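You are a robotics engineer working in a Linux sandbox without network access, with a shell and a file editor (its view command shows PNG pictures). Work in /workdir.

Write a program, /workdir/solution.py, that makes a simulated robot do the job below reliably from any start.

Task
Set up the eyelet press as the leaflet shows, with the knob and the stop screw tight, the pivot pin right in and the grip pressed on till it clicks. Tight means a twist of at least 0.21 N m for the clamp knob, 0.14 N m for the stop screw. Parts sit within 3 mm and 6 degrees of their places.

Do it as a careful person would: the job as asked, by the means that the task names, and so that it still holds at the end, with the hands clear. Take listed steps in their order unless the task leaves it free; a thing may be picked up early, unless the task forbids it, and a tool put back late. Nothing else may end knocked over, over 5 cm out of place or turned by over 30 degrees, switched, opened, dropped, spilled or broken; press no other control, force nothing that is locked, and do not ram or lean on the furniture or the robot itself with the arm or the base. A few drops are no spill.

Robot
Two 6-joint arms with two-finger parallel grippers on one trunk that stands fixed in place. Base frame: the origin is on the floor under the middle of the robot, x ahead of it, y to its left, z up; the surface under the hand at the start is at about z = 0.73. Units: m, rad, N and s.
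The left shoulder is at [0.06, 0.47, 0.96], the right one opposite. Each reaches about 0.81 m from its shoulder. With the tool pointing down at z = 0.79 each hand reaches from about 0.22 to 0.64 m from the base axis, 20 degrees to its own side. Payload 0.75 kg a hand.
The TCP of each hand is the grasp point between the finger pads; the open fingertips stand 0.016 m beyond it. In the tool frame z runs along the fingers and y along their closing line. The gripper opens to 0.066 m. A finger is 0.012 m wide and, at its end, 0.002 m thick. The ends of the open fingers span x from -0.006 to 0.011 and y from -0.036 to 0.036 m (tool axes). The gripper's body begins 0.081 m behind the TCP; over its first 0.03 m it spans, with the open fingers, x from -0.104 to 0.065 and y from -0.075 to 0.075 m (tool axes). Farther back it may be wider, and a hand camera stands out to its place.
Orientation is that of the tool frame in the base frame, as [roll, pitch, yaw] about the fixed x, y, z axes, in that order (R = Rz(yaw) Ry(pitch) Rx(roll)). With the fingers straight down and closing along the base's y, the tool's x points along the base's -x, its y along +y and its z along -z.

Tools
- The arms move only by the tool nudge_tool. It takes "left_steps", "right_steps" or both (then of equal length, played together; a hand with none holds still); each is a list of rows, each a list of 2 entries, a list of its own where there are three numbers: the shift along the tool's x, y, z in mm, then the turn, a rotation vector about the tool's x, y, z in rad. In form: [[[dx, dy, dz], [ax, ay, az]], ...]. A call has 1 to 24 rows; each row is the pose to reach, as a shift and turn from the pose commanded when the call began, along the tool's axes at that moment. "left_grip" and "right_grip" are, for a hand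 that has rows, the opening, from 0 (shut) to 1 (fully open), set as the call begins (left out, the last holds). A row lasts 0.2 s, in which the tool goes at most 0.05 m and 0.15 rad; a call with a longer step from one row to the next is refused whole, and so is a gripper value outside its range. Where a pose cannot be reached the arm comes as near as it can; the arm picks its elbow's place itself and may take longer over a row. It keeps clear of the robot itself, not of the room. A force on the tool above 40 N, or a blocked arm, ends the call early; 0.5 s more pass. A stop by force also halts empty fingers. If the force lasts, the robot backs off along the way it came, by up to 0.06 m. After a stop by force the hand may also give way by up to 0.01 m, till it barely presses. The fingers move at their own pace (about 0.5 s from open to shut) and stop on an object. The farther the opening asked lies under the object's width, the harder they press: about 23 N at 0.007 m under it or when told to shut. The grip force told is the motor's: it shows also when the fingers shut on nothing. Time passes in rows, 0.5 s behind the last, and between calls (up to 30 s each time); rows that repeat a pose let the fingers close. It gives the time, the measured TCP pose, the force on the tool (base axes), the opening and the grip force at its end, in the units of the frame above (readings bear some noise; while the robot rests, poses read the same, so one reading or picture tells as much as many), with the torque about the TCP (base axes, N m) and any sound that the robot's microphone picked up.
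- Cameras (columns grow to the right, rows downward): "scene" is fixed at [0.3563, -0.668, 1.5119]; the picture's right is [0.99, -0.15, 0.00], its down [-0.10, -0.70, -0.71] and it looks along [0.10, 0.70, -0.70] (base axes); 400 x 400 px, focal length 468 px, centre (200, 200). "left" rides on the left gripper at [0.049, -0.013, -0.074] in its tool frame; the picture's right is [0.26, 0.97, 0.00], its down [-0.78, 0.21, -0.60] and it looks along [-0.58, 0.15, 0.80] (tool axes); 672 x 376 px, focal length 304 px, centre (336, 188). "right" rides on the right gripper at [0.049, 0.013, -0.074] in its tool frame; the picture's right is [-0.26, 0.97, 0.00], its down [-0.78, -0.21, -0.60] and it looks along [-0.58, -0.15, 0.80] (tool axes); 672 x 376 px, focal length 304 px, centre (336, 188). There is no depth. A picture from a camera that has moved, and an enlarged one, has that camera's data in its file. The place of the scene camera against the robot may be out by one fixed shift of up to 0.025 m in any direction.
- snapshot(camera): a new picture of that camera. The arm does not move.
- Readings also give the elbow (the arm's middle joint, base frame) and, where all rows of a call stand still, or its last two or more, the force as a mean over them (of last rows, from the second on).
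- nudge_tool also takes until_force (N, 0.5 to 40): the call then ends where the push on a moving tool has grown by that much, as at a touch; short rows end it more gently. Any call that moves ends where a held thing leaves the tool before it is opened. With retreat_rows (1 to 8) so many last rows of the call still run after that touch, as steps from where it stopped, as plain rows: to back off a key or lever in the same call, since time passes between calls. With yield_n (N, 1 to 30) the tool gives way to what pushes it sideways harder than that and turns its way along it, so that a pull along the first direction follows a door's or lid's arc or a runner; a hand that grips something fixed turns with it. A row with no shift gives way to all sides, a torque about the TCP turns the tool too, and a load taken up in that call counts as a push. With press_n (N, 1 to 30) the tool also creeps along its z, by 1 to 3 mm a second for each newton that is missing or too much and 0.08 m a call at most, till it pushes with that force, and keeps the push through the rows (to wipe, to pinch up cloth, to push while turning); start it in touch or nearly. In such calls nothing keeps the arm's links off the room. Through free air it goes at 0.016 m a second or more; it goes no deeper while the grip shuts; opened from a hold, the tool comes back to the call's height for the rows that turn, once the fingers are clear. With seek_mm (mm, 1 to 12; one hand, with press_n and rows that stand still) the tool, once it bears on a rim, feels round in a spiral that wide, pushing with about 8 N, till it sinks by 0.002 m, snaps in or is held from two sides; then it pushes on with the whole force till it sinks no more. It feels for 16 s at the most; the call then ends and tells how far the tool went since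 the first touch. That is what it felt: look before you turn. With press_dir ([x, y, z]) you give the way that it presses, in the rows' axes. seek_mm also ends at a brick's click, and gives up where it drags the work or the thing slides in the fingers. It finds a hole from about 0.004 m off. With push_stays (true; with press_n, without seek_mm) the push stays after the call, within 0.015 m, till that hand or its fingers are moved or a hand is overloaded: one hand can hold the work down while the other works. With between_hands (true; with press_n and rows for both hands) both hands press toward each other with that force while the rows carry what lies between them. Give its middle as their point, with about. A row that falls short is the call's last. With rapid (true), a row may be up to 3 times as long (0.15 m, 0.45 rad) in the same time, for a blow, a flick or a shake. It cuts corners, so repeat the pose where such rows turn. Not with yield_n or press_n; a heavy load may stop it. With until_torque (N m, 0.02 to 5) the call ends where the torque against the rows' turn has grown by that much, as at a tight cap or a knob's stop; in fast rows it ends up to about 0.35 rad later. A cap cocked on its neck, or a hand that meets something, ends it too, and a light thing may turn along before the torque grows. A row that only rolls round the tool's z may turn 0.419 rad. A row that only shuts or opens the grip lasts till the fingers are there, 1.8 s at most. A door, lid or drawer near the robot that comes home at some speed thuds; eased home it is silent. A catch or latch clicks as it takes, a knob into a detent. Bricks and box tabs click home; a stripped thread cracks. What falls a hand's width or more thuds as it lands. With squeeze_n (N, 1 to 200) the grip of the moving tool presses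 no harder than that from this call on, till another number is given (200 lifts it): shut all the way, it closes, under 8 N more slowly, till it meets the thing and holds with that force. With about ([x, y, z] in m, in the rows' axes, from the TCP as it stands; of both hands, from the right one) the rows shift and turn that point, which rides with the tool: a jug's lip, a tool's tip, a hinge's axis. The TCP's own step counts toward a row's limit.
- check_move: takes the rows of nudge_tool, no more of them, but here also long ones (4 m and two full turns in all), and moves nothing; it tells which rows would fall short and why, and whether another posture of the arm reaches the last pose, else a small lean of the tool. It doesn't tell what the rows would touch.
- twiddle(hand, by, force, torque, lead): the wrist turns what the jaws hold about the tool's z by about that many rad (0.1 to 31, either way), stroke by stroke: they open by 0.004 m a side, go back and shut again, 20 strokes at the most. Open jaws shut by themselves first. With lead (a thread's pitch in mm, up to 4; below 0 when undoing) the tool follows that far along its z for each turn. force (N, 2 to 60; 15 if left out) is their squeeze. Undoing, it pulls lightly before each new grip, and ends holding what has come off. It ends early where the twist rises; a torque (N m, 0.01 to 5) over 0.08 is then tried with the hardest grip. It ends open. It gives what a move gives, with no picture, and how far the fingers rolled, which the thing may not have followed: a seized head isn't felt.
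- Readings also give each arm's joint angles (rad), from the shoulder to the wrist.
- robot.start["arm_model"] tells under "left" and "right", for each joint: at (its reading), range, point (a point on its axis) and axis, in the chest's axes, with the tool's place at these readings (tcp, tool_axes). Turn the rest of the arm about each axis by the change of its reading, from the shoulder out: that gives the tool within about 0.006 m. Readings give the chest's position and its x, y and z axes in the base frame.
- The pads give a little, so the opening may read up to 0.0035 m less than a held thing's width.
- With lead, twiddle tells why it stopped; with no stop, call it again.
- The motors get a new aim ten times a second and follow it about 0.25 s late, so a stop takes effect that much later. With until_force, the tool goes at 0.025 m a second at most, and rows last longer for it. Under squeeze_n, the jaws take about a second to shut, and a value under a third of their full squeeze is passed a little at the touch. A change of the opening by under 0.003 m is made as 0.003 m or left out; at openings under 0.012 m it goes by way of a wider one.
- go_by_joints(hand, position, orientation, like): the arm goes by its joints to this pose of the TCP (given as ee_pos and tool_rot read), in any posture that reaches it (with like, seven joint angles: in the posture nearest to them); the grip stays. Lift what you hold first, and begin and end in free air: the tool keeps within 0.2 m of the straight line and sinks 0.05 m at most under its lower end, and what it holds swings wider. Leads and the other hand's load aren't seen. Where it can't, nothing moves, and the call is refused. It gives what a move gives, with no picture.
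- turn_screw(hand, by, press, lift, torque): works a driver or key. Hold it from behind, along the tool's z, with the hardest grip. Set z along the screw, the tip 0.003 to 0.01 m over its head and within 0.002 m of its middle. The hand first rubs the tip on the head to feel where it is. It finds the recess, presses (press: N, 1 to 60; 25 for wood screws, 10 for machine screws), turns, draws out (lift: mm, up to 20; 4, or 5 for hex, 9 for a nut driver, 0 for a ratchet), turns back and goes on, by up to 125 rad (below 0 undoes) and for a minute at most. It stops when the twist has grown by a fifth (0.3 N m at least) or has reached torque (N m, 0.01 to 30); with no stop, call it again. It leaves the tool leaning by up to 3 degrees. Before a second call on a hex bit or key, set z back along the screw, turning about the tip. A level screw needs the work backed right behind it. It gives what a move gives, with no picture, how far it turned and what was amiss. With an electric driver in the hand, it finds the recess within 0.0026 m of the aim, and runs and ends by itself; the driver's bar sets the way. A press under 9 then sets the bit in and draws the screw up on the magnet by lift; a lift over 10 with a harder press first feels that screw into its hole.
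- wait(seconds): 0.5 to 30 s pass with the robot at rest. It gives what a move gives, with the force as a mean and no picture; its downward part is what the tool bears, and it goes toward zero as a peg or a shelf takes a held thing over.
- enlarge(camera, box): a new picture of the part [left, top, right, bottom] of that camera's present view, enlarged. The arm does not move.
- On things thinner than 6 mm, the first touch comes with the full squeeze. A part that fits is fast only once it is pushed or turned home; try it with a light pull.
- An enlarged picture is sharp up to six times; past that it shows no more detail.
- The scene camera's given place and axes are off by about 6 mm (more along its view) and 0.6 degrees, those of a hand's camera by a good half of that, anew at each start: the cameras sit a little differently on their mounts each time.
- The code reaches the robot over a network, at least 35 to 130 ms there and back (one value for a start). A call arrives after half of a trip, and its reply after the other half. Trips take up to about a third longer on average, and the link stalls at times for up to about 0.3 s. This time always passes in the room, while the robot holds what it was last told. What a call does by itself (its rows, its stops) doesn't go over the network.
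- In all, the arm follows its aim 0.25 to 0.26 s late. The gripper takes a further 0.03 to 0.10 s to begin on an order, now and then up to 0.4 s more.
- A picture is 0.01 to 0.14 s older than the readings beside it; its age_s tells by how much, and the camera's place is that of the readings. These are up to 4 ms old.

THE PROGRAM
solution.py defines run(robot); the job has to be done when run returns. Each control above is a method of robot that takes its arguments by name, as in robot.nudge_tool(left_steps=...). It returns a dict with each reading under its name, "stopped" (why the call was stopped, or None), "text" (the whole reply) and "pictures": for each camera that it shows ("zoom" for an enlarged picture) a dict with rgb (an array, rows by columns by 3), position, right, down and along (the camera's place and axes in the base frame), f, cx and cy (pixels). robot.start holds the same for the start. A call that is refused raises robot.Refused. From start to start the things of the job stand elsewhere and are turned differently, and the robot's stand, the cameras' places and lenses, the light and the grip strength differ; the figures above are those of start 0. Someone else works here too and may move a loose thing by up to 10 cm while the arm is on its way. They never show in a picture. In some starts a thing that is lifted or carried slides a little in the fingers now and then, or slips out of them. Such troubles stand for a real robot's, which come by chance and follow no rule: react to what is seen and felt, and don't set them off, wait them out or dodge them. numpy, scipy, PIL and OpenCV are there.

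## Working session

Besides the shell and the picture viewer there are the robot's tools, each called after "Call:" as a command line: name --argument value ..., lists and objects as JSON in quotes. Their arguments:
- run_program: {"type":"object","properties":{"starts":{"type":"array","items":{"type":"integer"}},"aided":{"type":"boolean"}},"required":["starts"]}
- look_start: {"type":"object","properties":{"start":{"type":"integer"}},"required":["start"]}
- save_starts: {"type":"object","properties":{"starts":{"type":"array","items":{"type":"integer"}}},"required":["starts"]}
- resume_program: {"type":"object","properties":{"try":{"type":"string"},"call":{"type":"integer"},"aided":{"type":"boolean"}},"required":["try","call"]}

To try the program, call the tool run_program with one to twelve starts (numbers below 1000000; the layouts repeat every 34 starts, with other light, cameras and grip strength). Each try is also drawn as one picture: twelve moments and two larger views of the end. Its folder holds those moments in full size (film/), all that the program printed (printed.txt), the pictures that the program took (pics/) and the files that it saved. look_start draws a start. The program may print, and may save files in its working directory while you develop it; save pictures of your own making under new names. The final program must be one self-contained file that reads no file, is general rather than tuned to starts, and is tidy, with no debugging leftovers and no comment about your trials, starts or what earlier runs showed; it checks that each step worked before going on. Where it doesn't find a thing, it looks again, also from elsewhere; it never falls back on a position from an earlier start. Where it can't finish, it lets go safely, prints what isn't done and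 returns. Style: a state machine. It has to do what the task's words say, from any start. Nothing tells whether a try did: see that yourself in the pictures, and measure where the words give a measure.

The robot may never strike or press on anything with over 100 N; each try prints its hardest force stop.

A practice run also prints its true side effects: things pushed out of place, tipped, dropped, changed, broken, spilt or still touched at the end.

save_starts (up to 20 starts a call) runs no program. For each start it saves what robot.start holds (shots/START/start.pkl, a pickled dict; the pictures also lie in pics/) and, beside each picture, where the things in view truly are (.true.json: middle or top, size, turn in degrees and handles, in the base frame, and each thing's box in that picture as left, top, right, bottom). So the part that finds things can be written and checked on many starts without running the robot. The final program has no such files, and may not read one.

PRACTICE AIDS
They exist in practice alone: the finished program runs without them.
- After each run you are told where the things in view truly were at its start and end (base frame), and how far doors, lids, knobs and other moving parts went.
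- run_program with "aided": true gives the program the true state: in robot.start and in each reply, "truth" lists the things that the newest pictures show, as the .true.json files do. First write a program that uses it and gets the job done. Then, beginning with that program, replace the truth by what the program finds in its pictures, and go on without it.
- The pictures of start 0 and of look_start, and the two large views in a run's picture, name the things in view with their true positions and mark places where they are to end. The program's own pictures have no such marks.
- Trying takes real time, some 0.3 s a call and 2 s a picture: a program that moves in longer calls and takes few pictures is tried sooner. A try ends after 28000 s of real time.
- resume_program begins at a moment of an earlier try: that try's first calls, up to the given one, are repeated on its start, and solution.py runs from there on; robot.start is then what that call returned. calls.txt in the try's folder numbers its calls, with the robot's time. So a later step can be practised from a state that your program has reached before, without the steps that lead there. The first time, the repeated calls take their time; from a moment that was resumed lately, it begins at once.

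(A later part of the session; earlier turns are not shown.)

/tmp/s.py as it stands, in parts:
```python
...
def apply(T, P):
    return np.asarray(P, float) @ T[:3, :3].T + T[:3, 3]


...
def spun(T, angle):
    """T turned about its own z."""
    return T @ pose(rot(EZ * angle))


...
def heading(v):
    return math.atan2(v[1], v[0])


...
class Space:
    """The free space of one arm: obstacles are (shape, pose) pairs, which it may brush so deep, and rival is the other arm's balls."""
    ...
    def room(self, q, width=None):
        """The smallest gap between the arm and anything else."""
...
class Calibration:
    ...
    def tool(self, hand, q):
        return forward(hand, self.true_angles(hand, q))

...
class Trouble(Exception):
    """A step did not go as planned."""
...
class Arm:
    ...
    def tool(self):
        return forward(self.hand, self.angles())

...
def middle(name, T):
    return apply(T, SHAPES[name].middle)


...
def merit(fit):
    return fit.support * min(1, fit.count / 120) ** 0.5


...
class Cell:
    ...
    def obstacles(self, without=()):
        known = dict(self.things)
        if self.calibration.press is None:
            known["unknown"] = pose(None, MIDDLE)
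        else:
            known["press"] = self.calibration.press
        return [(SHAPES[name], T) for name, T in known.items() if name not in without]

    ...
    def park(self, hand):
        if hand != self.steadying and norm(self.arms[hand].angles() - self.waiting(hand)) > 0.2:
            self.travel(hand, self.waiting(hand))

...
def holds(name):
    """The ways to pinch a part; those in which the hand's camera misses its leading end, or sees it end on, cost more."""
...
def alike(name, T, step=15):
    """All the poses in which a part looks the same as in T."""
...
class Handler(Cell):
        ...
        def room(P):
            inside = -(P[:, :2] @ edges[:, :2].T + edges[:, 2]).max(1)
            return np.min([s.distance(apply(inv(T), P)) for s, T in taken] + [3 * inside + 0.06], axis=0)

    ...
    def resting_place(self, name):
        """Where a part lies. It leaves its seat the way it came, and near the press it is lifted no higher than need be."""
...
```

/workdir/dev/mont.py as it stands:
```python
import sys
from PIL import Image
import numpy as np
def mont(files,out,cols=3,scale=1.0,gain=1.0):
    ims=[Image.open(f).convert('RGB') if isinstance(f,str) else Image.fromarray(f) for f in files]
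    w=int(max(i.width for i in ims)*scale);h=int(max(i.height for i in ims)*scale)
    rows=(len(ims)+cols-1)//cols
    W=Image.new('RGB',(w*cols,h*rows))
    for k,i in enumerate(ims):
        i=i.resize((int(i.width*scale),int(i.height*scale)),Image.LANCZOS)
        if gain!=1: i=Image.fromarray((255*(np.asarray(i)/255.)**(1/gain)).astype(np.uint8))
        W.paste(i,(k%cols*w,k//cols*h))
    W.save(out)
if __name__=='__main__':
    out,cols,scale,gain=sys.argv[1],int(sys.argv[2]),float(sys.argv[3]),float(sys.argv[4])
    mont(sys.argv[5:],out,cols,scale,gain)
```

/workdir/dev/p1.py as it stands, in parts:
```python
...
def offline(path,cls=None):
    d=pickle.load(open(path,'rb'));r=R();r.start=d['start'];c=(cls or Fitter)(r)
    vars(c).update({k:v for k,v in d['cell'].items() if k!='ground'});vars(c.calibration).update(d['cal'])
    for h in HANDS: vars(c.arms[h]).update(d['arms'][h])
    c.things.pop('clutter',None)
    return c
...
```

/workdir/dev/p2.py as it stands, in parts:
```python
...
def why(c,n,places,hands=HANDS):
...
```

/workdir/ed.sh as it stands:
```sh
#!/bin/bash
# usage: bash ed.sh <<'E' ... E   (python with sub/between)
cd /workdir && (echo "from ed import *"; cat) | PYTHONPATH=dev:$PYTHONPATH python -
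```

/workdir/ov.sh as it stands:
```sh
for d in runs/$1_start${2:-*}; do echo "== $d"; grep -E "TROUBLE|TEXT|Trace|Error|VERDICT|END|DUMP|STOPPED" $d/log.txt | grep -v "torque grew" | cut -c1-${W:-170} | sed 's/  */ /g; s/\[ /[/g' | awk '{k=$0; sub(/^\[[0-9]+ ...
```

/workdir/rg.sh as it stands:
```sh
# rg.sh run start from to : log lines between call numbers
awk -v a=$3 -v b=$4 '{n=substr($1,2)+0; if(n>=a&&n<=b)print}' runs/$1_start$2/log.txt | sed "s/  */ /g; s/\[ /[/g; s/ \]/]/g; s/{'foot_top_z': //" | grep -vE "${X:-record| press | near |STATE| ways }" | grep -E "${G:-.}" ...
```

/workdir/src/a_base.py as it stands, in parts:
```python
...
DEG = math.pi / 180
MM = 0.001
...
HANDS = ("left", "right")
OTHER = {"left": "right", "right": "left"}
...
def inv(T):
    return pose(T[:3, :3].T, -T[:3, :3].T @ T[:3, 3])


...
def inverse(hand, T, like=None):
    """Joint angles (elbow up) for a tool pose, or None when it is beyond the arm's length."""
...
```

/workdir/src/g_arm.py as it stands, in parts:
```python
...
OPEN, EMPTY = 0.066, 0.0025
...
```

```bash
cd /workdir && D=runs/054_start149/dbg; rm -f pics/m1.png; python dev/mont.py pics/m1.png 2 1 1 $D/0544_110* $D/0552_111* $D/0562_116* $D/0576_118*; sed -n 44,54p src/c_models.py; sed -n 1,27p src/j_hold.py
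```

```text
    nose = V(10.69)
    s.prism([(-nose, -12)] + arc(0, V(-38.04), nose, 180, 360, 16) + [(nose, -12)], V(100.21), deck)
    py, pz, cheek, slot, face, eye = V(44.05), V(163.91), V(15.94), V(6.47), V(14.45), V(4.44)
    outline = [(py - cheek, deck - 2), (py + cheek, deck - 2)] + arc(py, V(163.77), cheek, 0, 180, 16)
    s.prism(outline, -face, -slot, ALONG_X)
    s.prism(outline, slot, face, ALONG_X)
    s.slab(rect(-slot - 1, slot + 1, py + 9, py + cheek), deck, pz + 6)
    s.rod([(9, face), (9, face + 5)], at(0, py, pz, ALONG_X))
    s.hole(V(7.07), deck)
    s.hole(V(3.42), deck, at(0, V(-37.98)))
    s.hole(eye, face, at(0, py, pz, pose(rot(-EY * 90 * DEG))))


# --------------------------------------------------------- choosing a grasp

class Seat:
    """A part's place in the press's frame, what it goes into and which way, and where (mm before the place) it does so."""

    def __init__(self, host, R, place, way, entry, rim, release=0, hands=HANDS, dip=0):
        self.host, self.T, self.way, self.hands = host, pose(R, np.multiply(place, MM)), unit(way), hands
        self.entry, self.rim, self.release, self.dip = entry * MM, rim * MM, release * MM, dip * DEG

    def before(self, frame, distance):
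        return frame @ shifted(self.T, -self.way * distance)

    def offered(self, frame, distance):
        """The pose in which the part is carried so far before its place; the lever goes in nose down, clear of the ram."""
        P = self.before(frame, distance)
        return turned(P, -frame[:3, 0] * self.dip, P[:3, 3])


NOTCH = 7.5
FORWARD = rot(-EZ * 90 * DEG) @ LEVEL
SEATS = {"shoe": Seat("press", None, (0.4, 0, 14.3), EX, 58.5, 53.4), "die": Seat("shoe", None, (0.4, 0, 14.2), -EZ, 13.3, 9.8, 1),
         "knob": Seat("shoe", None, (-59.85, 0, 5.6), -EZ, 22, 18, 15.5), "screw": Seat("press", None, (0, -38, 111), -EZ, 13, 9, 5.2),
         "spring": Seat("press", None, (0, 0, 120), -EZ, 7, 3), "ram": Seat("press", None, (0, 0, 46), -EZ, 106, 100),
         "lever": Seat("press", FORWARD, (0, 44, 164), (0, 1, -0.17), 29, 24, hands=["right"], dip=3),
         "pin": Seat("press", rot(EZ * math.pi) @ LEVEL, (14.5, 44, 164), EX, 33, 29, 8, hands=["left"]),
```

View /workdir/pics/m1.png

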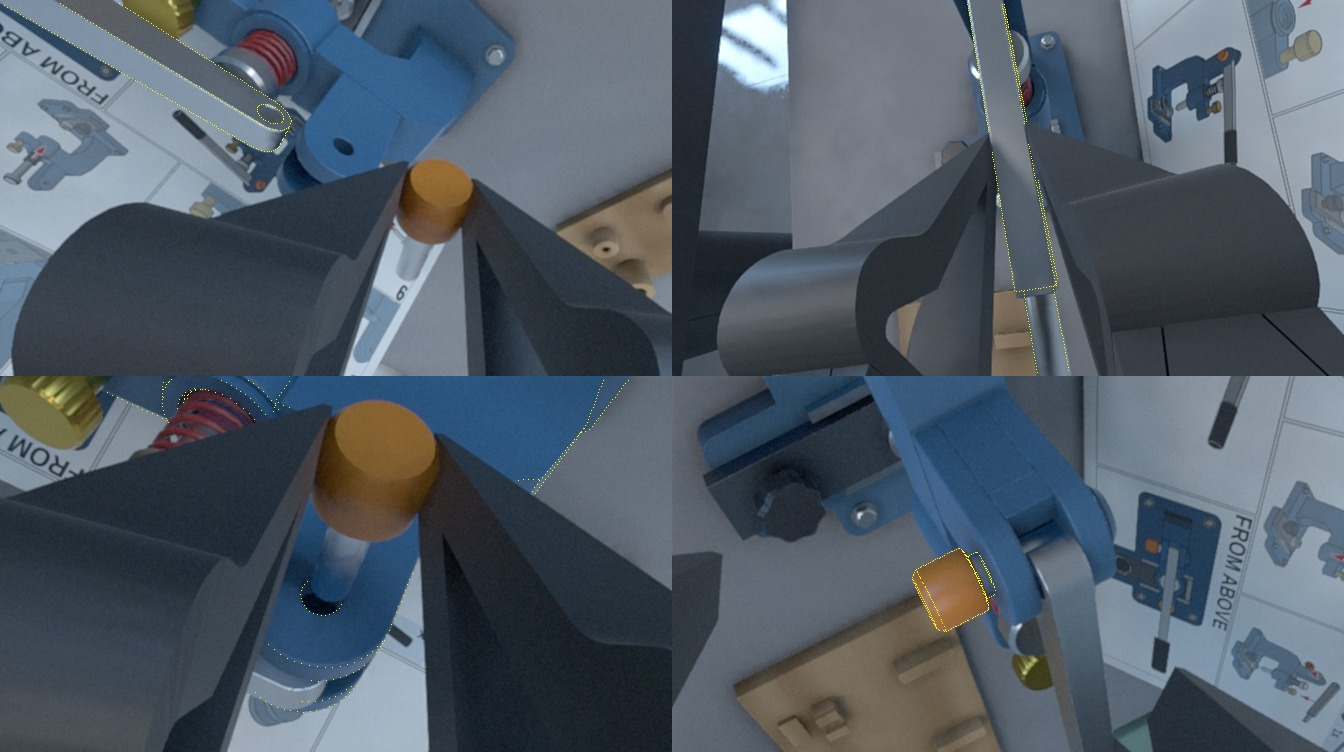

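```bash
cd /workdir && for d in runs/050_start{72,84} runs/051_start{83,85,86} runs/054_start{140,147,152,138} runs/049_start{34,43,49}; do echo -n "$(basename $d): "; awk '/STATE inserting lever/{f=1} /STATE inserting pin/{f=0} f&&/ step /{gsub(/[\[\]]/,""); printf "%s>%s(%s,z%s) ", $3,$5,$6,$8} f&&/inspect lever/{gsub(/[\[\]]/,""); if($10>1||$10<-1) printf "sw%s ", $10} f&&/cradle/{gsub(/[\[\]]/,""); printf "C(%s,%s) ", $3,$5}' $d/log.txt | cut -c1-420; echo; done | grep .
```

```text
050_start72: sw-1.49 sw-1.52 19.5>21.6(-0.9,z-1.49) 12.3>21.2(3.33,z-1.96) 12.3>20.6(4.43,z-2.27) sw1.04 19.5>19.6(-0.76,z0.28) 12.3>12(-0.22,z-0.25) 5.17>5.81(-0.32,z-0.16) -2>-0.977(0.45,z0.35) C(0.48,1.02) C(0.57,2.88) C(0.44,1.5) sw-2.01 C(0.1,0.55) 
050_start84: 19.5>23.2(1.01,z-0.35) 19.5>20.5(-0.68,z-1.76) 12.3>12.3(0.22,z-2.18) 5.17>6.05(-0.16,z-2.12) -2>-1.08(0.21,z-0.37) C(0.31,-0.62) 
051_start83: 19.5>19.8(-0.91,z-1.56) 12.3>13.7(-0.8,z-1.68) 5.17>6.45(0.38,z-1.59) -2>6.44(0.54,z-4.4) sw3.38 19.5>23.6(0.77,z-0.86) 19.5>20.5(-0.51,z-0.55) 12.3>14.1(0.51,z0.4) 5.17>6.2(0.3,z-0.9) -2>-0.832(0.46,z-0.29) C(0.29,-0.31) 
051_start85: 19.5>20.2(-0.39,z-1.73) 12.3>13.2(-0.49,z-2.23) 5.17>6.94(-0.16,z-2.06) -2>6.55(1.88,z-2.98) -2>6.87(0.99,z-5.56) sw-2.79 19.5>19.4(-1.,z-3.75) 12.3>12.8(-0.3,z-3.3) 5.17>6.85(0.39,z-1.73) -2>-1.05(0.4,z-0.52) C(0.77,-0.52) 
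051_start86: 19.5>23.4(-0.48,z0.91) 19.5>19.9(-0.55,z2.06) 12.3>12.7(-0.57,z1.65) 5.17>5.54(-0.03,z1.5) -2>-0.011(0.19,z1.26) C(-0.29,2.39) C(-0.15,1.34) C(0.12,0.52) 
054_start140: 19.5>23.5(1.64,z1.15) 19.5>20.2(-0.49,z0.88) 12.3>13.3(-0.2,z0.88) 5.17>5.81(-0.15,z0.99) -2>-0.551(0.33,z1.08) C(0.36,1.45) C(0.42,0.41) 
054_start147: sw1.35 19.5>23.5(0.72,z0.44) 19.5>23.7(0.87,z0.66) 19.5>20.2(-0.14,z2.05) 12.3>13.2(0.33,z2.01) 5.17>5.1(0.29,z1.5) -2>0.135(0.02,z1.86) sw-3.07 C(-0.12,-0.48) 
054_start152: 19.5>21.3(-0.97,z2.13) 12.3>13.2(-0.27,z0.48) 5.17>6.84(-0.02,z1.45) -2>-0.223(0.39,z1.19) C(0.02,1.22) C(-0.23,-1.05) C(0.25,2.) C(0.11,2.26) C(-0.01,1.87) C(0.05,-0.27) 
054_start138: 19.5>21.7(-1.16,z2.71) 12.3>14.3(-0.,z2.66) 5.17>6.38(-0.83,z2.1) -2>-0.484(-0.26,z0.63) sw2.28 C(3.45,1.7) sw1.2 C(3.06,1.) sw1.09 C(2.19,0.65) 
049_start34: 19.5>23.4(2.89,z-1.46) 19.5>19.6(-0.43,z-1.16) 12.3>12.2(0.35,z-1.26) 5.17>5.75(0.09,z-0.88) -2>-1.01(0.57,z-0.41) C(1.17,-0.52) 
049_start43: sw-1.36 19.5>20.8(-0.24,z-0.67) 12.3>13.3(0.4,z-1.23) 5.17>6.55(0.22,z-0.13) -2>5.9(1.28,z-0.96) -2>5.59(1.43,z-2.09) 19.5>19.9(-0.28,z-1.35) 12.3>13.1(0.16,z-0.81) 5.17>5.34(0.14,z-0.91) -2>-0.918(0.32,z0.07) C(0.1,0.33) 
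049_start49: 19.5>20(-0.78,z-0.3) 12.3>12.6(-0.3,z0.65) 5.17>4.72(-0.95,z0.25) -2>-0.955(-0.86,z1.25) C(-0.65,0.86) sw1.61 C(-0.57,2.71) sw1.34 C(0.27,3.94) C(-0.05,3.4) sw-1.05 C(-0.3,1.24) sw3.55 C(0.19,4.62) sw-2.13 19.5>23.5(2.67,z0.95) sw-1.14 19.5>19(-0.83,z-0.24) 12.3>12(-1.58,z-1.77) 5.17>5.85(-0.49,z-0.19) -2>-0.837(0.41,z0.31) C(-0.15,0.66) 
```

```bash
cd /workdir && W=130 bash ov.sh 054 142 | head -30; G="screw" X="STATE|near|gauge|ways" W=150 bash rg.sh 054 142 250 420 | head -30; cat dev/p1.py | head -30; cat dev/p2.py
```

```text
== runs/054_start142
[95] DUMP sur real 151 robot 96
[376] TROUBLE the screw is not where it was 
[387] TROUBLE there is no way to handle the screw 
   (x21)
[389] VERDICT shoe [-4 1 0] die [-5 1 0] knob [-4 1 0] screw [88 92 -120] spring [-151 255 -108] ram [-67 339 -34] leve
[389] END t 1119.3 {'shoe': 0.5, 'die': 0.5, 'knob': 0.25, 'screw': 22.25}
[389] DUMP end real 849 robot 661
[373] PLAN screw l c6.8+8.4 t25 | l c1.3+8.4 t20 | r c1.4+1.6 t30 | r c0.5+1.6 t60
[375] MOVED screw by [40.63 -78.33 -3.] tilt 90 70 since 374
[376] try screw 0.212 313 0 False False False [573.28 35.35 743.46] 3.93
[376] TROUBLE the screw is not where it was 
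[379] try screw 0.329 348 0 False False False [557.39 43.16 741.1] 0.708
[382] try screw 0.77 325 0.876 False False False [619.06 -33.2 737.37] -0.511
[387] try screw 0.78 333 0.89 False False False [617.47 -32.79 739.85] 1.95
[387] record screw 0.78 [618.41 -32.04 737.96] [0.91 -0.23 0.35] -1.95
[387] PLAN screw 
[387] TROUBLE there is no way to handle the screw 
[387] PLAN screw 
[387] TROUBLE there is no way to handle the screw 
[387] PLAN screw 
[387] TROUBLE there is no way to handle the screw 
[387] PLAN screw 
[387] TROUBLE there is no way to handle the screw 
[387] PLAN screw 
[387] TROUBLE there is no way to handle the screw 
[387] PLAN screw 
[387] TROUBLE there is no way to handle the screw 
[387] PLAN screw 
[387] TROUBLE there is no way to handle the screw 
[387] PLAN screw 
[387] TROUBLE there is no way to handle the screw 
[387] PLAN screw 
[387] TROUBLE there is no way to handle the screw 
[387] PLAN screw 
[387] TROUBLE there is no way to handle the screw 
[387] PLAN screw 
[387] TROUBLE there is no way to handle the screw 
from util import *
class R: pass
def offline(path,cls=None):
    d=pickle.load(open(path,'rb'));r=R();r.start=d['start'];c=(cls or Fitter)(r)
    vars(c).update({k:v for k,v in d['cell'].items() if k!='ground'});vars(c.calibration).update(d['cal'])
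    for h in HANDS: vars(c.arms[h]).update(d['arms'][h])
    c.things.pop('clutter',None)
    return c
def desc(s):
    return '%s c%.1f+%.1f t%.0f w%.0f'%(s.hand[0],s.cost,s.hold.cost,math.acos(min(1,-s.T[2,2]))/DEG,s.hold.width/MM)
if __name__=='__main__':
  for path in sys.argv[1:]:
    c=offline(path+'/state_sur.pkl');print(path[-12:],c.calibration.press[:2,3],round(heading(c.calibration.press[:3,0])/DEG))
    for n in 'shoe die knob screw spring ram pin lever grip'.split():
        t=time.time();ch=c.plan(n)
        if len(ch)!=2 or max(s.cost+s.hold.cost for s in ch)>float(os.environ.get('C',0)): print('  ',n,'%.0fs'%(time.time()-t),' | '.join(desc(s) for s in ch))
        c.things[n]=c.calibration.press@SEATS[n].T;c.placed.add(n)
from p1 import *
import collections
def why(c,n,places,hands=HANDS):
    names={id(v):k for k,v in SHAPES.items()}
    for h in hands:
        sp=Space(h,c.obstacles((n,)),OPEN);cnt=collections.Counter()
        for pl in places:
          for H in holds(n):
            for A in alike(n,pl.P):
                T=A@inv(H.G)
                if T[2,2]>(.2 if pl.seated else -.3) or abs(T[2,1])>pl.slant: continue
                s=Stance(h,H,T,pl);w=round(H.width/MM)
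                if s.q is None: cnt[w,'far']+=1;continue
                if s.cost==math.inf: cnt[w,'q3' if s.q[2]<.5 else 'q5' if abs(s.q[4])<.25 else 'lim%d'%np.argmax(np.maximum(EASY_LOW-s.q,s.q-EASY_HIGH))]+=1;continue
                if sp.crowding(s.q,H.width+.007)==math.inf:
                    B,r=body_balls(h,s.q,H.width+.007);g={'bench':(B[:,2]-r).min()-BENCH_Z,'stand':(off_stand(B)-r).min()-.005}
                    for sh,back,_ in sp.obstacles: g[names[id(sh)]]=(sh.distance(apply(back,B))-r).min()
                    cnt[w,min(g,key=g.get)]+=1;continue
                s.check(sp);cnt[w,'ok' if s.cost<math.inf else 'passage']+=1
        print('     ',n,h,dict(cnt))
```

```bash
cd /workdir/dev && cat > p6.py <<'E'
from p2 import *
c=offline('../runs/054_start142/state_end.pkl')
B=inv(c.calibration.press)
print(c.calibration.press[:3,3],heading(c.calibration.press[:3,0])/DEG)
for n,T in c.things.items(): print(n,np.round(apply(B,middle(n,T))/MM),np.round((B@T)[:3,2],2))
why(c,'screw',[c.resting_place('screw')])
E
python p6.py; cd ..; sed -n 80,200p src/j_hold.py; ls runs/054_start142 runs/054_start142/film
```

```text
[ 0.52 -0.08  0.73] -4.045471330659971
backdrop [142.   2. 500.] [0. 0. 1.]
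leaflet [315. -80. 137.] [0. 0. 1.]
rest [  37. -231.   12.] [ 0. -0.  1.]
lever [  77. -237.   32.] [-0.29 -0.96 -0.  ]
pin [  22. -164.   25.] [-0.96  0.29  0.  ]
grip [  -5. -266.   29.] [-0.29 -0.96 -0.  ]
rack [-119.  299.   21.] [-0. -0.  1.]
ram [-63. 339.  67.] [-0. -0.  1.]
spring [-146.  255.   25.] [ 0. -0.  1.]
shoe [-33.   1.  19.] [-0.    0.01  1.  ]
die [-0.  0. 26.] [ 0.   -0.01  1.  ]
knob [-60.  -0.  25.] [-0.  0.  1.]
screw [93. 53.  8.] [ 0.92 -0.16  0.35]
      screw left {(21, 'lim1'): 22, (21, 'far'): 748, (21, 'q5'): 16, (21, 'q3'): 6, (10, 'lim1'): 13, (10, 'q3'): 5, (10, 'far'): 64, (10, 'q5'): 4}
      screw right {(21, 'far'): 680, (21, 'q3'): 26, (21, 'lim1'): 46, (21, 'bench'): 2, (21, 'press'): 18, (21, 'q5'): 16, (21, 'lim5'): 4, (10, 'far'): 54, (10, 'lim1'): 13, (10, 'press'): 9, (10, 'bench'): 1, (10, 'q5'): 6, (10, 'q3'): 1, (10, 'lim5'): 2}

def alike(name, T, step=15):
    """All the poses in which a part looks the same as in T."""
    if name not in TURNED:
        return [T] + [spun(T, math.pi)] * (name == "lever")
    R = rot(EZ * heading(T[:3, 2])) @ rot(EY * math.acos(np.clip(T[2, 2], -1, 1)))
    poses = [pose(R @ rot(EZ * spin * DEG), T[:3, 3]) for spin in np.arange(0, 360, step)]
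    return poses + [flipped(P) for P in poses if name == "spring"]


def matched(name, T, like):
    """Of the poses in which a part looks the same as in T, the one nearest to another."""
    if name not in TURNED:
        return min(alike(name, T), key=lambda P: norm(gap(P, like)[1]))
    if name == "spring" and T[:3, 2] @ like[:3, 2] < 0:
        T = flipped(T)
    return pose(rot(swing(like[:3, 2], T[:3, 2])) @ like[:3, :3], T[:3, 3])


def squared(name, G):
    """A round part's pose in the tool's frame, spun so that its y lies along the fingers' closing line."""
    x = unit(np.cross(EY, G[:3, 2]))
    return pose(np.c_[x, np.cross(G[:3, 2], x), G[:3, 2]], G[:3, 3]) if name in TURNED else G


class Place:
    """A pose P of a part, the shifts by which it gets clear, the hands that may serve it and how far their jaws may slant.

    A part that is let go there comes to rest at the place that it settles to. The rival is where the other arm will be.
    The rolls are the angles by which closing jaws may turn the part about its length, and turn is how far it is to be screwed in.
    """

    def __init__(self, P, exits, hands=HANDS, slant=0.1, seated=False, goal=False, settles=None, rival=None, rolls=(0,), turn=0):
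        self.P, self.exits, self.hands, self.slant, self.rival, self.rolls = P, exits, hands, slant, rival, rolls
        self.seated, self.goal, self.settles, self.turn = seated, goal or seated, settles or self, turn


class Stance:
    """The tool's pose T where a hand takes a part from a place or leaves it there."""

    def __init__(self, hand, hold, T, place, roll=0.0):
        self.hand, self.hold, self.T, self.place, self.roll = hand, hold, T, place, roll
        self.q = inverse(hand, T)
        self.cost = strain(self.q, hold.slack) + (0 if place.seated else 8 * T[2, 1] ** 2) + 60 * roll ** 2
        self.checked, self.opening, self.back = False, OPEN, EZ

    def screwed(self, angle):
        """The stance after the part has been turned clockwise."""
        return Stance(self.hand, self.hold, turned(self.T, -EZ * angle, self.place.P[:3, 3]), self.place)

    def passage(self, space, shifts, width):
        """The worst cost met when the tool is shifted so."""
        worst, last, slack = 0.0, self.q, self.hold.slack
        for d in shifts:
            q = inverse(self.hand, shifted(self.T, d))
            if not comfortable(q, slack) or np.abs(q - last).max() > 0.8:
                return math.inf
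            worst, last = max(worst, space.crowding(q, width, self.hold.least) + strain(q, slack) - strain(self.q, slack)), q
            if worst == math.inf:
                break
        return worst

    def blinded(self, space, name):
        """Whether a thing hides the part from the hand's camera while it is held before its seat."""
        T = shifted(self.T, self.place.exits[0])
        return any(shape.hides(apply(back @ T, [PINCH]), apply(back @ T, CAMERA[self.hand][:3, 3]), 0).any()
                   for shape, back, _ in space.obstacles if shape is SHAPES[name])

    def check(self, space):
        """Adds the cost of nearby things, and settles how wide the fingers open and how the empty hand comes and goes."""
        self.checked, space = True, copy.copy(space)
        space.rival, space.unbrushed = space.rival or self.place.rival, self.place.seated and SHAPES["press"]
        extra, self.opening = min((space.crowding(self.q, self.hold.width + play, self.hold.least) + cost, self.hold.width + play)
                                  for play, cost in ((0.02, 0), (0.012, 0.5), (0.007, 2)))
        if extra < math.inf:
            ways = [(-self.T[:3, 2], 0), (unit(EZ - self.T[:3, 1] * self.T[2, 1]), 0.7)]
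            coming, self.back = min(((self.passage(space, np.outer((0.012, 0.03, 0.06), way), self.opening) + cost, way)
                                     for way, cost in ways), key=lambda option: option[0])
            stops = [np.zeros(3)] + self.place.exits
            shifts = [d for a, b in zip(stops, stops[1:]) for d in np.linspace(a, b, int(norm(b - a) / 0.025) + 2)]
            extra += (coming + self.passage(space, shifts, self.hold.width)) / 2
            if self.place.seated and self.place.exits:
                extra += 4 * self.blinded(space, "press") + 10 * self.blinded(space, "knob")
            if self.place.turn:
                extra += self.screwed(self.place.turn).passage(space, stops[:1], self.opening) / 2
        self.cost += extra
        if self.place.seated:
            self.cost += max(self.cost - 5, 0)


def cheapest_chain(name, places, spaces, held=None):
    """The cost and the stances, taking and leaving by turns, that bring a part from the first place, or a hand, to a goal.

    Stances are checked against the surroundings only when they come into question.
    """
    grips = [held] * bool(held) + [(hand, hold) for hand in spaces for hold in holds(name)]
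    table = {}
    for i, place in enumerate(places):
        poses = np.array([spun(A, roll) for A in alike(name, place.P) for roll in place.rolls])
        for k, (hand, hold) in enumerate(grips):
            served = hand in place.hands and (place.settles is place or hold.width < 0.014)
            tools = poses[:len(poses) * served] @ inv(hold.G)
            slant = max(place.slant, 0.8 if held and k == 0 else 0)
            fit = np.flatnonzero((tools[:, 2, 2] < (0.2 if place.seated else -0.3)) & (np.abs(tools[:, 2, 1]) < slant))
            table[i, k] = sorted((Stance(hand, hold, tools[n], place, place.rolls[n % len(place.rolls)]) for n in fit),
                                 key=lambda stance: stance.cost)
    onward = np.array([math.inf if place.goal else 0 for place in places])
    source = [places.index(place.settles) for place in places]
    costs = np.array([[table[i, k][0].cost if table[i, k] else math.inf for k in range(len(grips))] for i in range(len(places))])
    fees = np.array([hold.cost + 7 for _, hold in grips])
    while True:
        in_hand = [np.r_[0, np.full(len(grips) - 1, math.inf)] if held else costs[0] + fees]
        lying = [(in_hand[0] + costs).min(1)]
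        for _ in range(3):
            in_hand.append(((lying[-1] + onward)[:, None] + costs[source]).min(0) + fees)
            lying.append((in_hand[-1] + costs).min(1))
        total, moves, place = min((lying[n][i], n, i) for n in range(4) for i in np.flatnonzero(onward))
        if total == math.inf:
            return total, []
        cells = []
        for n in range(moves, -1, -1):
runs/054_start142:
calls.txt
dbg
film
film.png
log.txt
moves.pkl
pics
printed.txt
solution.py
state_end.pkl
state_sur.pkl

runs/054_start142/film:
00_0s.png
01_36s.png
02_80s.png
03_119s.png
04_176s.png
05_256s.png
06_401s.png
07_562s.png
08_732s.png
09_860s.png
10_1006s.png
11_1168s.png
```

```bash
cd /workdir && sed -n 1,75p src/e_plan.py; grep -n "comfortable\|strain(" src/*.py | cut -c1-170
```

```text
# ---------------------------------------------------------------- planning

BENCH_Z = 0.73
STAND_X, STAND_Z = 0.18, 0.835
STAND = (boxes_shape((-200, STAND_X / MM, -600, 600, 0, STAND_Z / MM)), UPRIGHT)
EASY_LOW = np.array([-2.9, -1.6, 0.45, -2.93, 0.2, -2.9])
EASY_HIGH = np.array([2.9, 1.19, 2.95, 2.93, 2.08, 2.9])
LEVERS = np.array([0.5, 0.55, 0.45, 0.28, 0.3, 0.28])
CAMERA = {"left": pose(rot(np.array([-31.15, -23.99, 72.43]) * DEG), (0.0478, -0.0132, -0.0745)),
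          "right": pose(rot(np.array([-25.67, -33.39, 100.78]) * DEG), (0.0483, 0.0124, -0.0753))}


@lru_cache(maxsize=64)
def hand_balls(hand, width_mm):
    """Rows (x, y, z, radius) in the tool's axes that cover the gripper."""
    balls = []
    for z in (16.5, 13, 9, 4, -2, -9, -17, -27, -38, -50, -62, -75):
        back, front = np.interp(z, (-75, -51, 16.5), (-24, -27, -3.3)), np.interp(z, (-75, -50, -38, 16.5), (22, 27, 18, 7))
        inner, outer = 0.09 * (16.5 - z), np.interp(z, (-60, -41, -26, 16.5), (27.5, 25.5, 20, 1.6))
        for x in np.linspace(back, front, 3 if z > -5 else 5):
            balls += [(x, side * (width_mm / 2 + y), z, np.clip((2 - z) / 11, 0, 3.5)) for y in (inner, outer) for side in (1, -1)]
    balls += [(x * (19 if abs(y) < 50 else 9), y, -94, 15) for x in (-1, 1) for y in range(-63, 64, 18)]
    balls += [(-10, 0, z, 33) for z in (-122, -145, -170)] + [(0, 0, -198, 36), (-48, 0, -127, 17)]
    balls += [(x, y, z, 13) for x, z in ((-98, -108), (-103, -119), (-86, -115), (-73, -126)) for y in (-12, 0, 12)]
    balls += [(53, 14 * SIDE[hand], -83, 14), (36, 12 * SIDE[hand], -90, 9), (-31, 0, -96, 12)]
    return np.array(balls) * MM


def body_balls(hand, q, width, held=None):
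    """Centres and radii of the balls that cover an arm, and what it holds, at the joint angles q."""
    points, _, T = joint_frames(hand, q)
    balls = hand_balls(hand, round(width / MM))
    if held is not None:
        balls = np.vstack([balls, np.c_[held, np.zeros(len(held))]])
    limbs = np.vstack([np.linspace(points[2], points[4], 9)[1:], np.linspace(points[1], points[2], 6)[2:]])
    return np.vstack([apply(T, balls[:, :3]), limbs]), np.r_[balls[:, 3], np.full(len(limbs), 0.04)]


def off_stand(P):
    """Distance of an arm's balls from the robot's stand and, but for the upper arm's, from the feet of the arms."""
    feet = np.maximum(np.hypot(P[:, 0] - 0.06, np.abs(P[:, 1]) - 0.47) - 0.075, P[:, 2] - 0.97)
    feet[-4:] = 1
    return np.minimum(np.maximum(P[:, 0] - STAND_X, P[:, 2] - STAND_Z), feet)


def strain(q, slack=0.0):
    """A cost that grows as a posture nears the ends of the arm's range."""
    if not comfortable(q, slack):
        return math.inf
    excess = np.maximum([q[1] - 1, 0.95 - q[2], q[2] - 2.6, 0.6 - q[4], q[4] - 1.8, abs(q[3]) - 2.2, abs(q[5]) - 2.5], 0)
    return 8 * excess @ excess + 220 * max(0.65 + 3 * slack - q[2], 0) ** 2 + 0.3 * q[3] ** 2 + 0.05 * q[5] ** 2


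def comfortable(q, slack=0.0):
    """Whether a posture keeps off the joint limits, the stretched elbow and the straight wrist."""
    return q is not None and (q > EASY_LOW + slack).all() and (q < EASY_HIGH - slack).all()


class Space:
    """The free space of one arm: obstacles are (shape, pose) pairs, which it may brush so deep, and rival is the other arm's balls."""

    def __init__(self, hand, obstacles, width, held=None, rival=None, brush=0.0):
        self.hand, self.width, self.held, self.rival, self.brush, self.unbrushed = hand, width, held, rival, brush, None
        self.obstacles = [(shape, inv(T), apply(T, shape.middle)) for shape, T in obstacles]

    def room(self, q, width=None):
        """The smallest gap between the arm and anything else."""
        P, r = body_balls(self.hand, q, self.width if width is None else width, self.held)
        least = min((P[:, 2] - r).min() - BENCH_Z, (off_stand(P) - r).min(), 0.06)
        for shape, back, middle in self.obstacles:
            near = np.linalg.norm(P - middle, axis=1) - r < shape.radius + max(least, 0)
            if near.any():
                least = min(least, (shape.distance(apply(back, P[near])) - r[near]).min())
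src/e_plan.py:48:def strain(q, slack=0.0):
src/e_plan.py:50:    if not comfortable(q, slack):
src/e_plan.py:56:def comfortable(q, slack=0.0):
src/e_plan.py:108:            if comfortable(above) and np.abs(above - q).max() < 1.5:
src/e_plan.py:119:                if comfortable(step) and comfortable(beyond) and np.abs(step - path[-1]).max() < 0.3:
src/e_plan.py:133:            if comfortable(q) and self.room(q) > margin and self.passable(a, q, 0.8 * margin):
src/g_arm.py:174:                if ahead is None or np.abs(ahead - q).max() > 0.9 or not comfortable(ahead, -0.08):
src/i_sight.py:74:            if comfortable(q) and self.space(hand).room(q) > 0.025:
src/i_sight.py:113:            if comfortable(q, 0.05):
src/j_hold.py:123:        self.cost = strain(self.q, hold.slack) + (0 if place.seated else 8 * T[2, 1] ** 2) + 60 * roll ** 2
src/j_hold.py:135:            if not comfortable(q, slack) or np.abs(q - last).max() > 0.8:
src/j_hold.py:137:            worst, last = max(worst, space.crowding(q, width, self.hold.least) + strain(q, slack) - strain(self.q, slack)), q
```

```bash
cd /workdir/dev && cat >> p6.py <<'E'
pl=c.resting_place('screw');n='screw'
print([ (j['range']) for j in c.robot.start['arm_model']['left']['joints']] if 'joints' in c.robot.start['arm_model']['left'] else c.robot.start['arm_model']['left'].keys())
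for h in HANDS:
    sp=Space(h,c.obstacles((n,)),OPEN);out=[]
    for H in holds(n):
        for A in alike(n,pl.P):
            T=A@inv(H.G);q=inverse(h,T)
            if q is None or T[2,2]>-.1 or abs(T[2,1])>.75: continue
            out.append((round(sp.room(q,H.width+.007)/MM,1),round(math.acos(-T[2,2])/DEG),round(H.width/MM),round(T[2,1],2),np.round(q,2)))
    out.sort(key=lambda o:-o[0])
    for o in out[:8]: print(h,*o)
E
python p6.py | tail -17; sed -n 95,148p ../src/a_base.py
```

```text
dict_keys(['at', 'range', 'point', 'axis', 'slides', 'tcp', 'tool_axes'])
left -5.9 60 21 0.66 [0.61 1.52 0.28 0.93 0.56 2.89]
left -9.1 60 10 -0.66 [ 0.61  1.4   0.53  1.13  0.48 -0.48]
left -10.2 60 10 0.66 [0.62 1.39 0.57 1.17 0.47 2.61]
left -12.0 67 21 -0.66 [ 0.64  1.4   0.61  1.57  0.31 -0.9 ]
left -13.6 67 21 -0.66 [ 0.64  1.42  0.57  1.53  0.31 -0.86]
left -14.0 67 21 -0.66 [ 0.64  1.43  0.53  1.46  0.31 -0.78]
left -14.1 60 10 0.66 [0.62 1.43 0.5  1.11 0.48 2.69]
left -14.5 67 21 -0.66 [ 0.64  1.38  0.64  1.64  0.31 -0.97]
right -2.0 45 21 0.66 [0.52 1.39 0.39 0.65 0.83 0.23]
right -2.3 49 21 0.66 [0.56 1.2  0.81 0.8  0.46 0.04]
right -3.0 45 21 0.66 [0.52 1.36 0.45 0.67 0.8  0.2 ]
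right -3.3 49 21 0.66 [0.56 1.2  0.83 0.81 0.44 0.03]
right -4.7 36 21 0.47 [0.62 1.34 0.43 0.13 0.76 0.7 ]
right -5.1 36 21 0.47 [0.63 1.32 0.48 0.14 0.73 0.7 ]
right -5.2 45 21 0.66 [0.52 1.48 0.22 0.61 0.89 0.29]
right -5.3 49 21 0.66 [0.56 1.23 0.77 0.77 0.46 0.07]

def heading(v):
    return math.atan2(v[1], v[0])


def tool_axes(yaw, tilt):
    """Fingers down, then leaned by tilt so that they point toward the heading yaw."""
    return rot(EZ * yaw) @ rot(EY * (math.pi - tilt))


# -------------------------------------------------------------- kinematics

SIDE = {"left": -1.0, "right": 1.0}
SHOULDER = {"left": np.array([0.06, 0.47, 0.96]), "right": np.array([0.06, -0.47, 0.96])}
LINKS = np.array([[0, 0, 0], [0.05955, 0, 0.3], [0, 0, 0.2], [0, 0, 0.1], [0, 0, 0.1047], [0, 0, 0.095]])


def joint_frames(hand, q):
    """Points and axes of the six joints, and the tool's pose."""
    R, p = np.eye(3), SHOULDER[hand].copy()
    points, axes = np.empty((6, 3)), np.empty((6, 3))
    for j in range(6):
        local = EY if j in (1, 2, 4) else EZ * SIDE[hand]
        points[j], axes[j] = p, R @ local
        R = R @ rot(local * q[j])
        p = p + R @ LINKS[j]
    return points, axes, pose(R, p)


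def forward(hand, q):
    return joint_frames(hand, q)[2]


def inverse(hand, T, like=None):
    """Joint angles (elbow up) for a tool pose, or None when it is beyond the arm's length."""
    w = T[:3, 3] - (LINKS[4, 2] + LINKS[5, 2]) * T[:3, 2] - SHOULDER[hand]
    upper, fore = norm(LINKS[1]), LINKS[2, 2] + LINKS[3, 2]
    kink = math.atan2(LINKS[1, 0], LINKS[1, 2])
    c = (w @ w - upper ** 2 - fore ** 2) / (2 * upper * fore)
    if abs(c) >= 1:
        return None
    bend = math.acos(c)
    a = heading(w)
    lean = math.atan2(math.hypot(w[0], w[1]), w[2]) - math.atan2(fore * math.sin(bend), upper + fore * c)
    q2, q3 = lean - kink, bend + kink
    W = (rot(EZ * a) @ rot(EY * (q2 + q3))).T @ T[:3, :3]
    q5 = math.acos(min(1, max(-1, W[2, 2])))
    q4, q6 = math.atan2(W[1, 2], W[0, 2]), math.atan2(W[2, 1], -W[2, 0])
    s = SIDE[hand]
    q = np.array([s * a, q2, q3, s * q4, q5, s * q6])
    if like is None:
        return q
    flipped = np.array([s * a, q2, q3, s * wrap(q4 + math.pi), -q5, s * wrap(q6 + math.pi)])
    return min(q, flipped, key=lambda v: norm(v - like))
```

```bash
cd /workdir && for d in runs/05[0134]_start* runs/04[89]_start*; do awk '/STATE releasing grip/{f=1;s=""} f&&/ step /{s=s" "$5} f&&/STATE choosing/{printf "%s;", s; f=0}' $d/log.txt; done; echo; sed -n 95,192p src/g_arm.py
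```

```text
 -0.996 -1.48 -2.82; 1.43 1.03 0.00322; 0.511 0.21 -0.405 -1.21; 1.16 0.737 -1.19; -0.228 -0.37 -3.04; 0.989 -0.21; 0.243 -1.51; 0.574; 1.96 1.65 1.45 0.271; 0.949 0.705 -0.4; 0.831 0.306 -1.02; 0.561 0.308 -0.472 -2.76; 1.57 1.11 -0.107; 0.859 -0.507; -1.13 -2.27; 2.59 2.41 1.42; 1.02 0.926 0.92 0.408; 0.533 0.225 -0.688 -2.87; -0.0674 -0.0553 -1.67; -0.549 -0.692 -1.68; 2.03 0.66; -0.898 -1.06 -2.1; 11.8 11.3 11.1 11.3; 0.211 -0.322 -1.24; 1.59 1.08 0.982 -0.672; 0.302 -0.923; -1.13 -1.45 -1.53 -2.59; 1.64 1.27 -0.461; -0.0242 -1.86; 0.0938 -0.335 -0.784 -2.37; -1.06 -1.25 -1.42 -1.39; -1.34 -3.16 -6.64 -8.87; -1.18 -1.6 -2.71; -1.83 -2.23 -2.49 -3.63; -0.761 -1.21 -1.86; 0.0588 -0.0996 -1.52; -1.02 -1.51 -2.22; 0.838 -0.646; 10.4 10.6 10.4 9.96; -0.739 -0.837 -2.13; -1.25 -1.74 -2.78; 1.64 1.32 1.03; 0.774 -0.649; -0.0259 -0.122 -0.348 -1.2; 0.56 -0.747; 1.43 1.4 1.39 0.423; 0.201 -0.175 -2.85; -0.259 -0.417 -3.15; 0.478 -0.576; -1.9 -2.3 -2.56 -3.57; -1.06 -1.41 -1.75 -3.04; -0.729 -0.992 -1.99;
            self.read(self.robot.go_by_joints(hand=self.hand, position=T[:3, 3].tolist(), like=np.insert(self.command, 2, 0).tolist(),
                                              orientation=Rotation.from_matrix(T[:3, :3]).as_euler("xyz").tolist()))
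        except self.robot.Refused:
            self.command = self.q
        self.aim, self.way = self.q, np.zeros(6)

    def relax(self):
        self.send([self.at_ease()])
        self.aim, self.way = self.q, np.zeros(6)

    def send(self, commands, **options):
        """Plays motor commands as rows, once the fingers have moved; tells why they were cut short, if they were."""
        poses, last = [self.command] * int(self.opening != self.told), self.command
        self.told = self.opening
        for command in commands:
            d, w = gap(forward(self.hand, last), forward(self.hand, command))
            n = int(max(norm(d) / 0.045, norm(w) / 0.135)) + 1
            poses += list(np.linspace(last, command, n + 1)[1:])
            last = command
        for first in range(0, len(poses), 24):
            back, batch = inv(forward(self.hand, self.command)), poses[first:first + 24]
            steps = [back @ forward(self.hand, q) for q in batch]
            rows = [[(T[:3, 3] / MM).tolist(), rotvec(T[:3, :3]).tolist()] for T in steps]
            self.read(self.robot.nudge_tool(**{self.hand + "_steps": rows, self.hand + "_grip": self.opening / OPEN}, **options))
            self.command = batch[-1]
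            reason = self.reply["stopped"] or "out of reach" in self.reply["text"] and "a pose was out of reach"
            if reason:
                self.arms[OTHER[self.hand]].reset()
                self.reset()
                return reason
        return None

    def follow(self, path, pace=0.035, free=True, push=(0, 0, 0), **options):
        """Goes through true postures, so far a row; a free move, one that touches nothing, teaches the lag."""
        start = self.q if free else self.aim
        commands, last = [], start
        for posture in path:
            posture = self.calibration.motor_angles(self.hand, posture)
            n = int(norm((posture - last) * LEVERS) / pace) + 1
            for q in np.linspace(last, posture, n + 1)[1:]:
                way = np.clip(self.way + (posture - last) / n / LAG_NOISE, -1, 1)
                if np.abs(way - self.way)[:3].max() > 1 and norm(posture - last) / n > 0.006:
                    here = q - (posture - last) / n
                    commands.append(here - (self.lag_terms(here, 0.8 * way) * self.lag).sum(1))
                self.way = way
                commands.append(q - (self.lag_terms(q, way) * self.lag).sum(1))
            last = posture
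        points, axes, T = joint_frames(self.hand, last)
        commands = list(commands + np.dot(push, twists(points, axes, apply(T, PINCH))[:3]) / STIFFNESS)
        end, self.aim = commands.pop(), last
        before = commands[-1] if commands else self.command
        reason = self.send(commands + [before + (end - before) * s for s in (0.6, 0.88, 1, 1)], **options)
        if free and not reason and norm(gap(forward(self.hand, self.q), T)[0]) > 0.022:
            reason = "it ended far from its aim"
            self.reset()
        if free and reason:
            raise Trouble("the " + self.hand + " arm was stopped: " + reason.split("): ")[-1].split(";")[0])
        if free:
            self.learn(norm(last - start))
        return reason

    def learn(self, travel):
        terms = self.lag_terms(self.q, self.way)
        for j in range(6):
            self.doubt[j, 0, 0] += (LAG_SPREAD[j, 0] * (0.35 + min(travel, 1))) ** 2
            gain = self.doubt[j] @ terms[j] / (terms[j] @ self.doubt[j] @ terms[j] + LAG_NOISE[j] ** 2)
            self.lag[j] += gain * np.clip(self.q[j] - self.aim[j], -0.015, 0.015)
            self.doubt[j] -= np.outer(gain, terms[j] @ self.doubt[j])
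        self.lag = np.clip(self.lag, LAG - 5 * LAG_SPREAD, LAG + 5 * LAG_SPREAD)

    def postures(self, poses, start=None):
        """True joint angles along straight lines through the poses."""
        q = self.calibration.true_angles(self.hand, self.aim) if start is None else start
        path, last = [], forward(self.hand, q)
        for T in poses:
            d, w = gap(last, T)
            n = int(max(norm(d) / 0.015, norm(w) / 0.1)) + 1
            for i in range(1, n + 1):
                ahead = inverse(self.hand, blend(last, T, i / n), q)
                if ahead is None or np.abs(ahead - q).max() > 0.9 or not comfortable(ahead, -0.08):
                    raise Trouble("the " + self.hand + " arm cannot follow a line")
                path.append(q := ahead)
            last = T
        return path

    def line(self, *poses, pace=0.008, free=True, **options):
        return self.follow(self.postures(poses, self.angles() if free else None), pace, free, **options)

    def settle(self, T, point=(0, 0, 0.008), limit=0.0006, tries=5):
        """Repeats a move until a point of the tool is within limit (one, or one for each base axis) of its place."""
        for _ in range(tries):
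            if norm((apply(T, point) - apply(self.tool(), point)) / limit) < 1 and norm(gap(T, self.tool())[1]) < DEG:
                return
            self.line(T)

    def grip(self, opening, squeeze=200):
        self.opening = min(opening, OPEN)
        self.send([self.command], squeeze_n=squeeze)
```

```bash
cd /workdir && bash ed.sh <<'E'
sub('h_','''def merit(fit):
    return fit.support * min(1, fit.count / 120) ** 0.5''','''def merit(fit, enough=120):
    return fit.support * min(1, fit.count / enough) ** 0.5''')
sub('k_','''            raise Trouble("the fingers missed the " + name)
        self.held[hand]''','''            raise Trouble("the fingers missed the " + name)
        if name == "lever" and abs(arm.width - stance.hold.width) > 0.0022:
            self.things[name] = spun(self.things[name], 90 * DEG)
            raise Trouble("the lever's width shows that it lies on another side")
        self.held[hand]''')
sub('k_','''        arm = self.arms[stance.hand]
        self.park(OTHER[stance.hand])
        name, G = self.held.pop(stance.hand)
        self.things[name] = arm.tool() @ G
        self.certainty.pop(name, None)
        self.way_out[stance.hand] = (arm.tool(), stance.back * 0.06, stance.opening)
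''','''        arm, (name, G) = self.arms[stance.hand], self.held.pop(stance.hand)
        self.things[name] = arm.tool() @ G
        self.certainty.pop(name, None)
        self.way_out[stance.hand] = (arm.tool(), stance.back * 0.06, stance.opening)
        self.park(OTHER[stance.hand])
''')
E
sed -n 1,60p src/d_vision.py; grep -n "def fit_edges" -A42 src/d_vision.py; cat runs/054_start136/pics/1199_zoom.json | head -c 600; ls runs/054_start136/pics | grep "^1[12][09]" | tr '\n' ' '
```

```text
# ------------------------------------------------------------ edge fitting

def compass(n):
    return np.rint(np.arctan2(n[:, 1], n[:, 0]) * 8 / math.pi).astype(int) % 8


class View:
    """A picture with its lens, the camera's pose T and the shapes that stand in the way."""

    def __init__(self, picture, T, screens=()):
        self.rgb = np.asarray(picture["rgb"], np.uint8)
        self.f, self.centre = float(picture["f"]), np.array([picture["cx"], picture["cy"]], float) - 0.5
        self.size = np.array(self.rgb.shape[1::-1])
        self.T, self.screens = T, list(screens)
        self.soft = cv2.GaussianBlur(20 * np.sqrt(self.rgb.astype(np.float32) + 12), (0, 0), 0.8)
        self._maps = None

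    def moved(self, T, screens):
        view = copy.copy(self)
        view.T, view.screens = T, list(screens)
        return view

    def crop(self, point, radius, density):
        """The part within radius of a point, resampled to so many pixels a metre."""
        uv, depth = self.project(point)
        low = np.clip(uv - radius * self.f / depth, 0, self.size - 24).astype(int)
        high = np.clip(uv + radius * self.f / depth, low + 24, self.size).astype(int)
        scale = min(density * depth / self.f, 2.0)
        rgb = cv2.resize(self.rgb[low[1]:high[1], low[0]:high[0]], None, fx=scale, fy=scale,
                         interpolation=cv2.INTER_AREA if scale < 1 else cv2.INTER_CUBIC)
        cx, cy = (self.centre + 0.5 - low) * scale
        return View({"rgb": rgb, "f": self.f * scale, "cx": cx, "cy": cy}, self.T, self.screens)

    def cover(self, items, grow=0):
        """Mask of the pixels that shapes cover."""
        mask = np.zeros(self.size[::-1], np.uint8)
        for shape, T in items:
            for piece in shape.pieces:
                uv = np.clip(self.project(apply(T, piece))[0], -3e4, 3e4)
                cv2.fillConvexPoly(mask, cv2.convexHull(np.rint(uv).astype(np.int32)), 1)
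        return cv2.dilate(mask, np.ones((2 * grow + 1, 2 * grow + 1), np.uint8)) > 0

    def fingers(self, grow=4):
        return self.cover([(shape, self.T @ T) for shape, T in self.screens], grow)

    def project(self, P):
        c = (np.asarray(P) - self.T[:3, 3]) @ self.T[:3, :3]
        z = np.maximum(c[..., 2], 1e-3)
        return self.centre + self.f * c[..., :2] / z[..., None], z

    def rays(self, uv):
        n = (np.asarray(uv, float) - self.centre) / self.f
        return np.concatenate([n, np.ones(n.shape[:-1] + (1,))], -1) @ self.T[:3, :3].T

    def on_level(self, uv, z):
        d = self.rays(uv)
        return self.T[:3, 3] + d * ((z - self.T[2, 3]) / np.minimum(d[..., 2:], -1e-3))

195:def fit_edges(shape, T, views, prior, others=(), widths=(6, 4, 2.5, 1.5, 1.0), anchor=None, most=700):
196-    """Moves a shape from T until its edges lie on those of the views; the prior ties it to the anchor."""
197-    anchor = T if anchor is None else anchor
198-    result = Fit(T)
199-    for width in widths:
200-        found = []
201-        for view in views:
202-            index = view.samples(shape, T, others, most)
203-            if len(index) >= 6:
204-                uv, n, _ = view.normals(apply(T, shape.P[index]), shape.D[index] @ T[:3, :3].T)
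205-                found.append((view, index, uv, n) + view.peaks(uv, n, int(2.5 * width + 1.5)))
206-        count = sum(len(f[1]) for f in found)
207-        if count < 12:
208-            return Fit(T)
209-        for _ in range(4):
210-            H, b, agree = np.zeros((6, 6)), np.zeros(6), 0.0
211-            for view, index, uv0, n, place, strength in found:
212-                P = apply(T, shape.P[index])
213-                uv, z = view.project(P)
214-                off = place - ((uv - uv0) * n).sum(1)[:, None]
215-                weight = strength * np.exp(-0.5 * (off / width) ** 2)
216-                rows, best = np.arange(len(P)), weight.argmax(1)
217-                off, weight = off[rows, best], weight[rows, best]
218-                g = (np.c_[n * view.f, -((uv - view.centre) * n).sum(1)] / z[:, None]) @ view.T[:3, :3].T
219-                J = np.c_[g, np.cross(P - T[:3, 3], g)]
220-                H += J.T @ (J * weight[:, None])
221-                b += J.T @ (off * weight)
222-                agree += weight.sum()
223-            trust = 1 / (width ** 2 * max(1.0, count / 80))
224-            step = np.linalg.solve(H * trust + prior, b * trust + prior @ np.concatenate(gap(T, anchor)))
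225-            T = nudged(T, step)
226-        result = Fit(T, H * trust, agree / count, count)
227-    return result
1106_zoom.json 1106_zoom.png 1108_zoom.json 1108_zoom.png 1192_zoom.json 1192_zoom.png 1193_left.json 1193_left.png 119_zoom.json 119_zoom.png 1201_zoom.json 1201_zoom.png 1204_left.json 1204_left.png 1205_zoom.json 1205_zoom.png 1207_zoom.json 1207_zoom.png 1293_zoom.json 1293_zoom.png 1294_zoom.json 1294_zoom.png 1295_left.json 1295_left.png cat: runs/054_start136/pics/1199_zoom.json: No such file or directory
```

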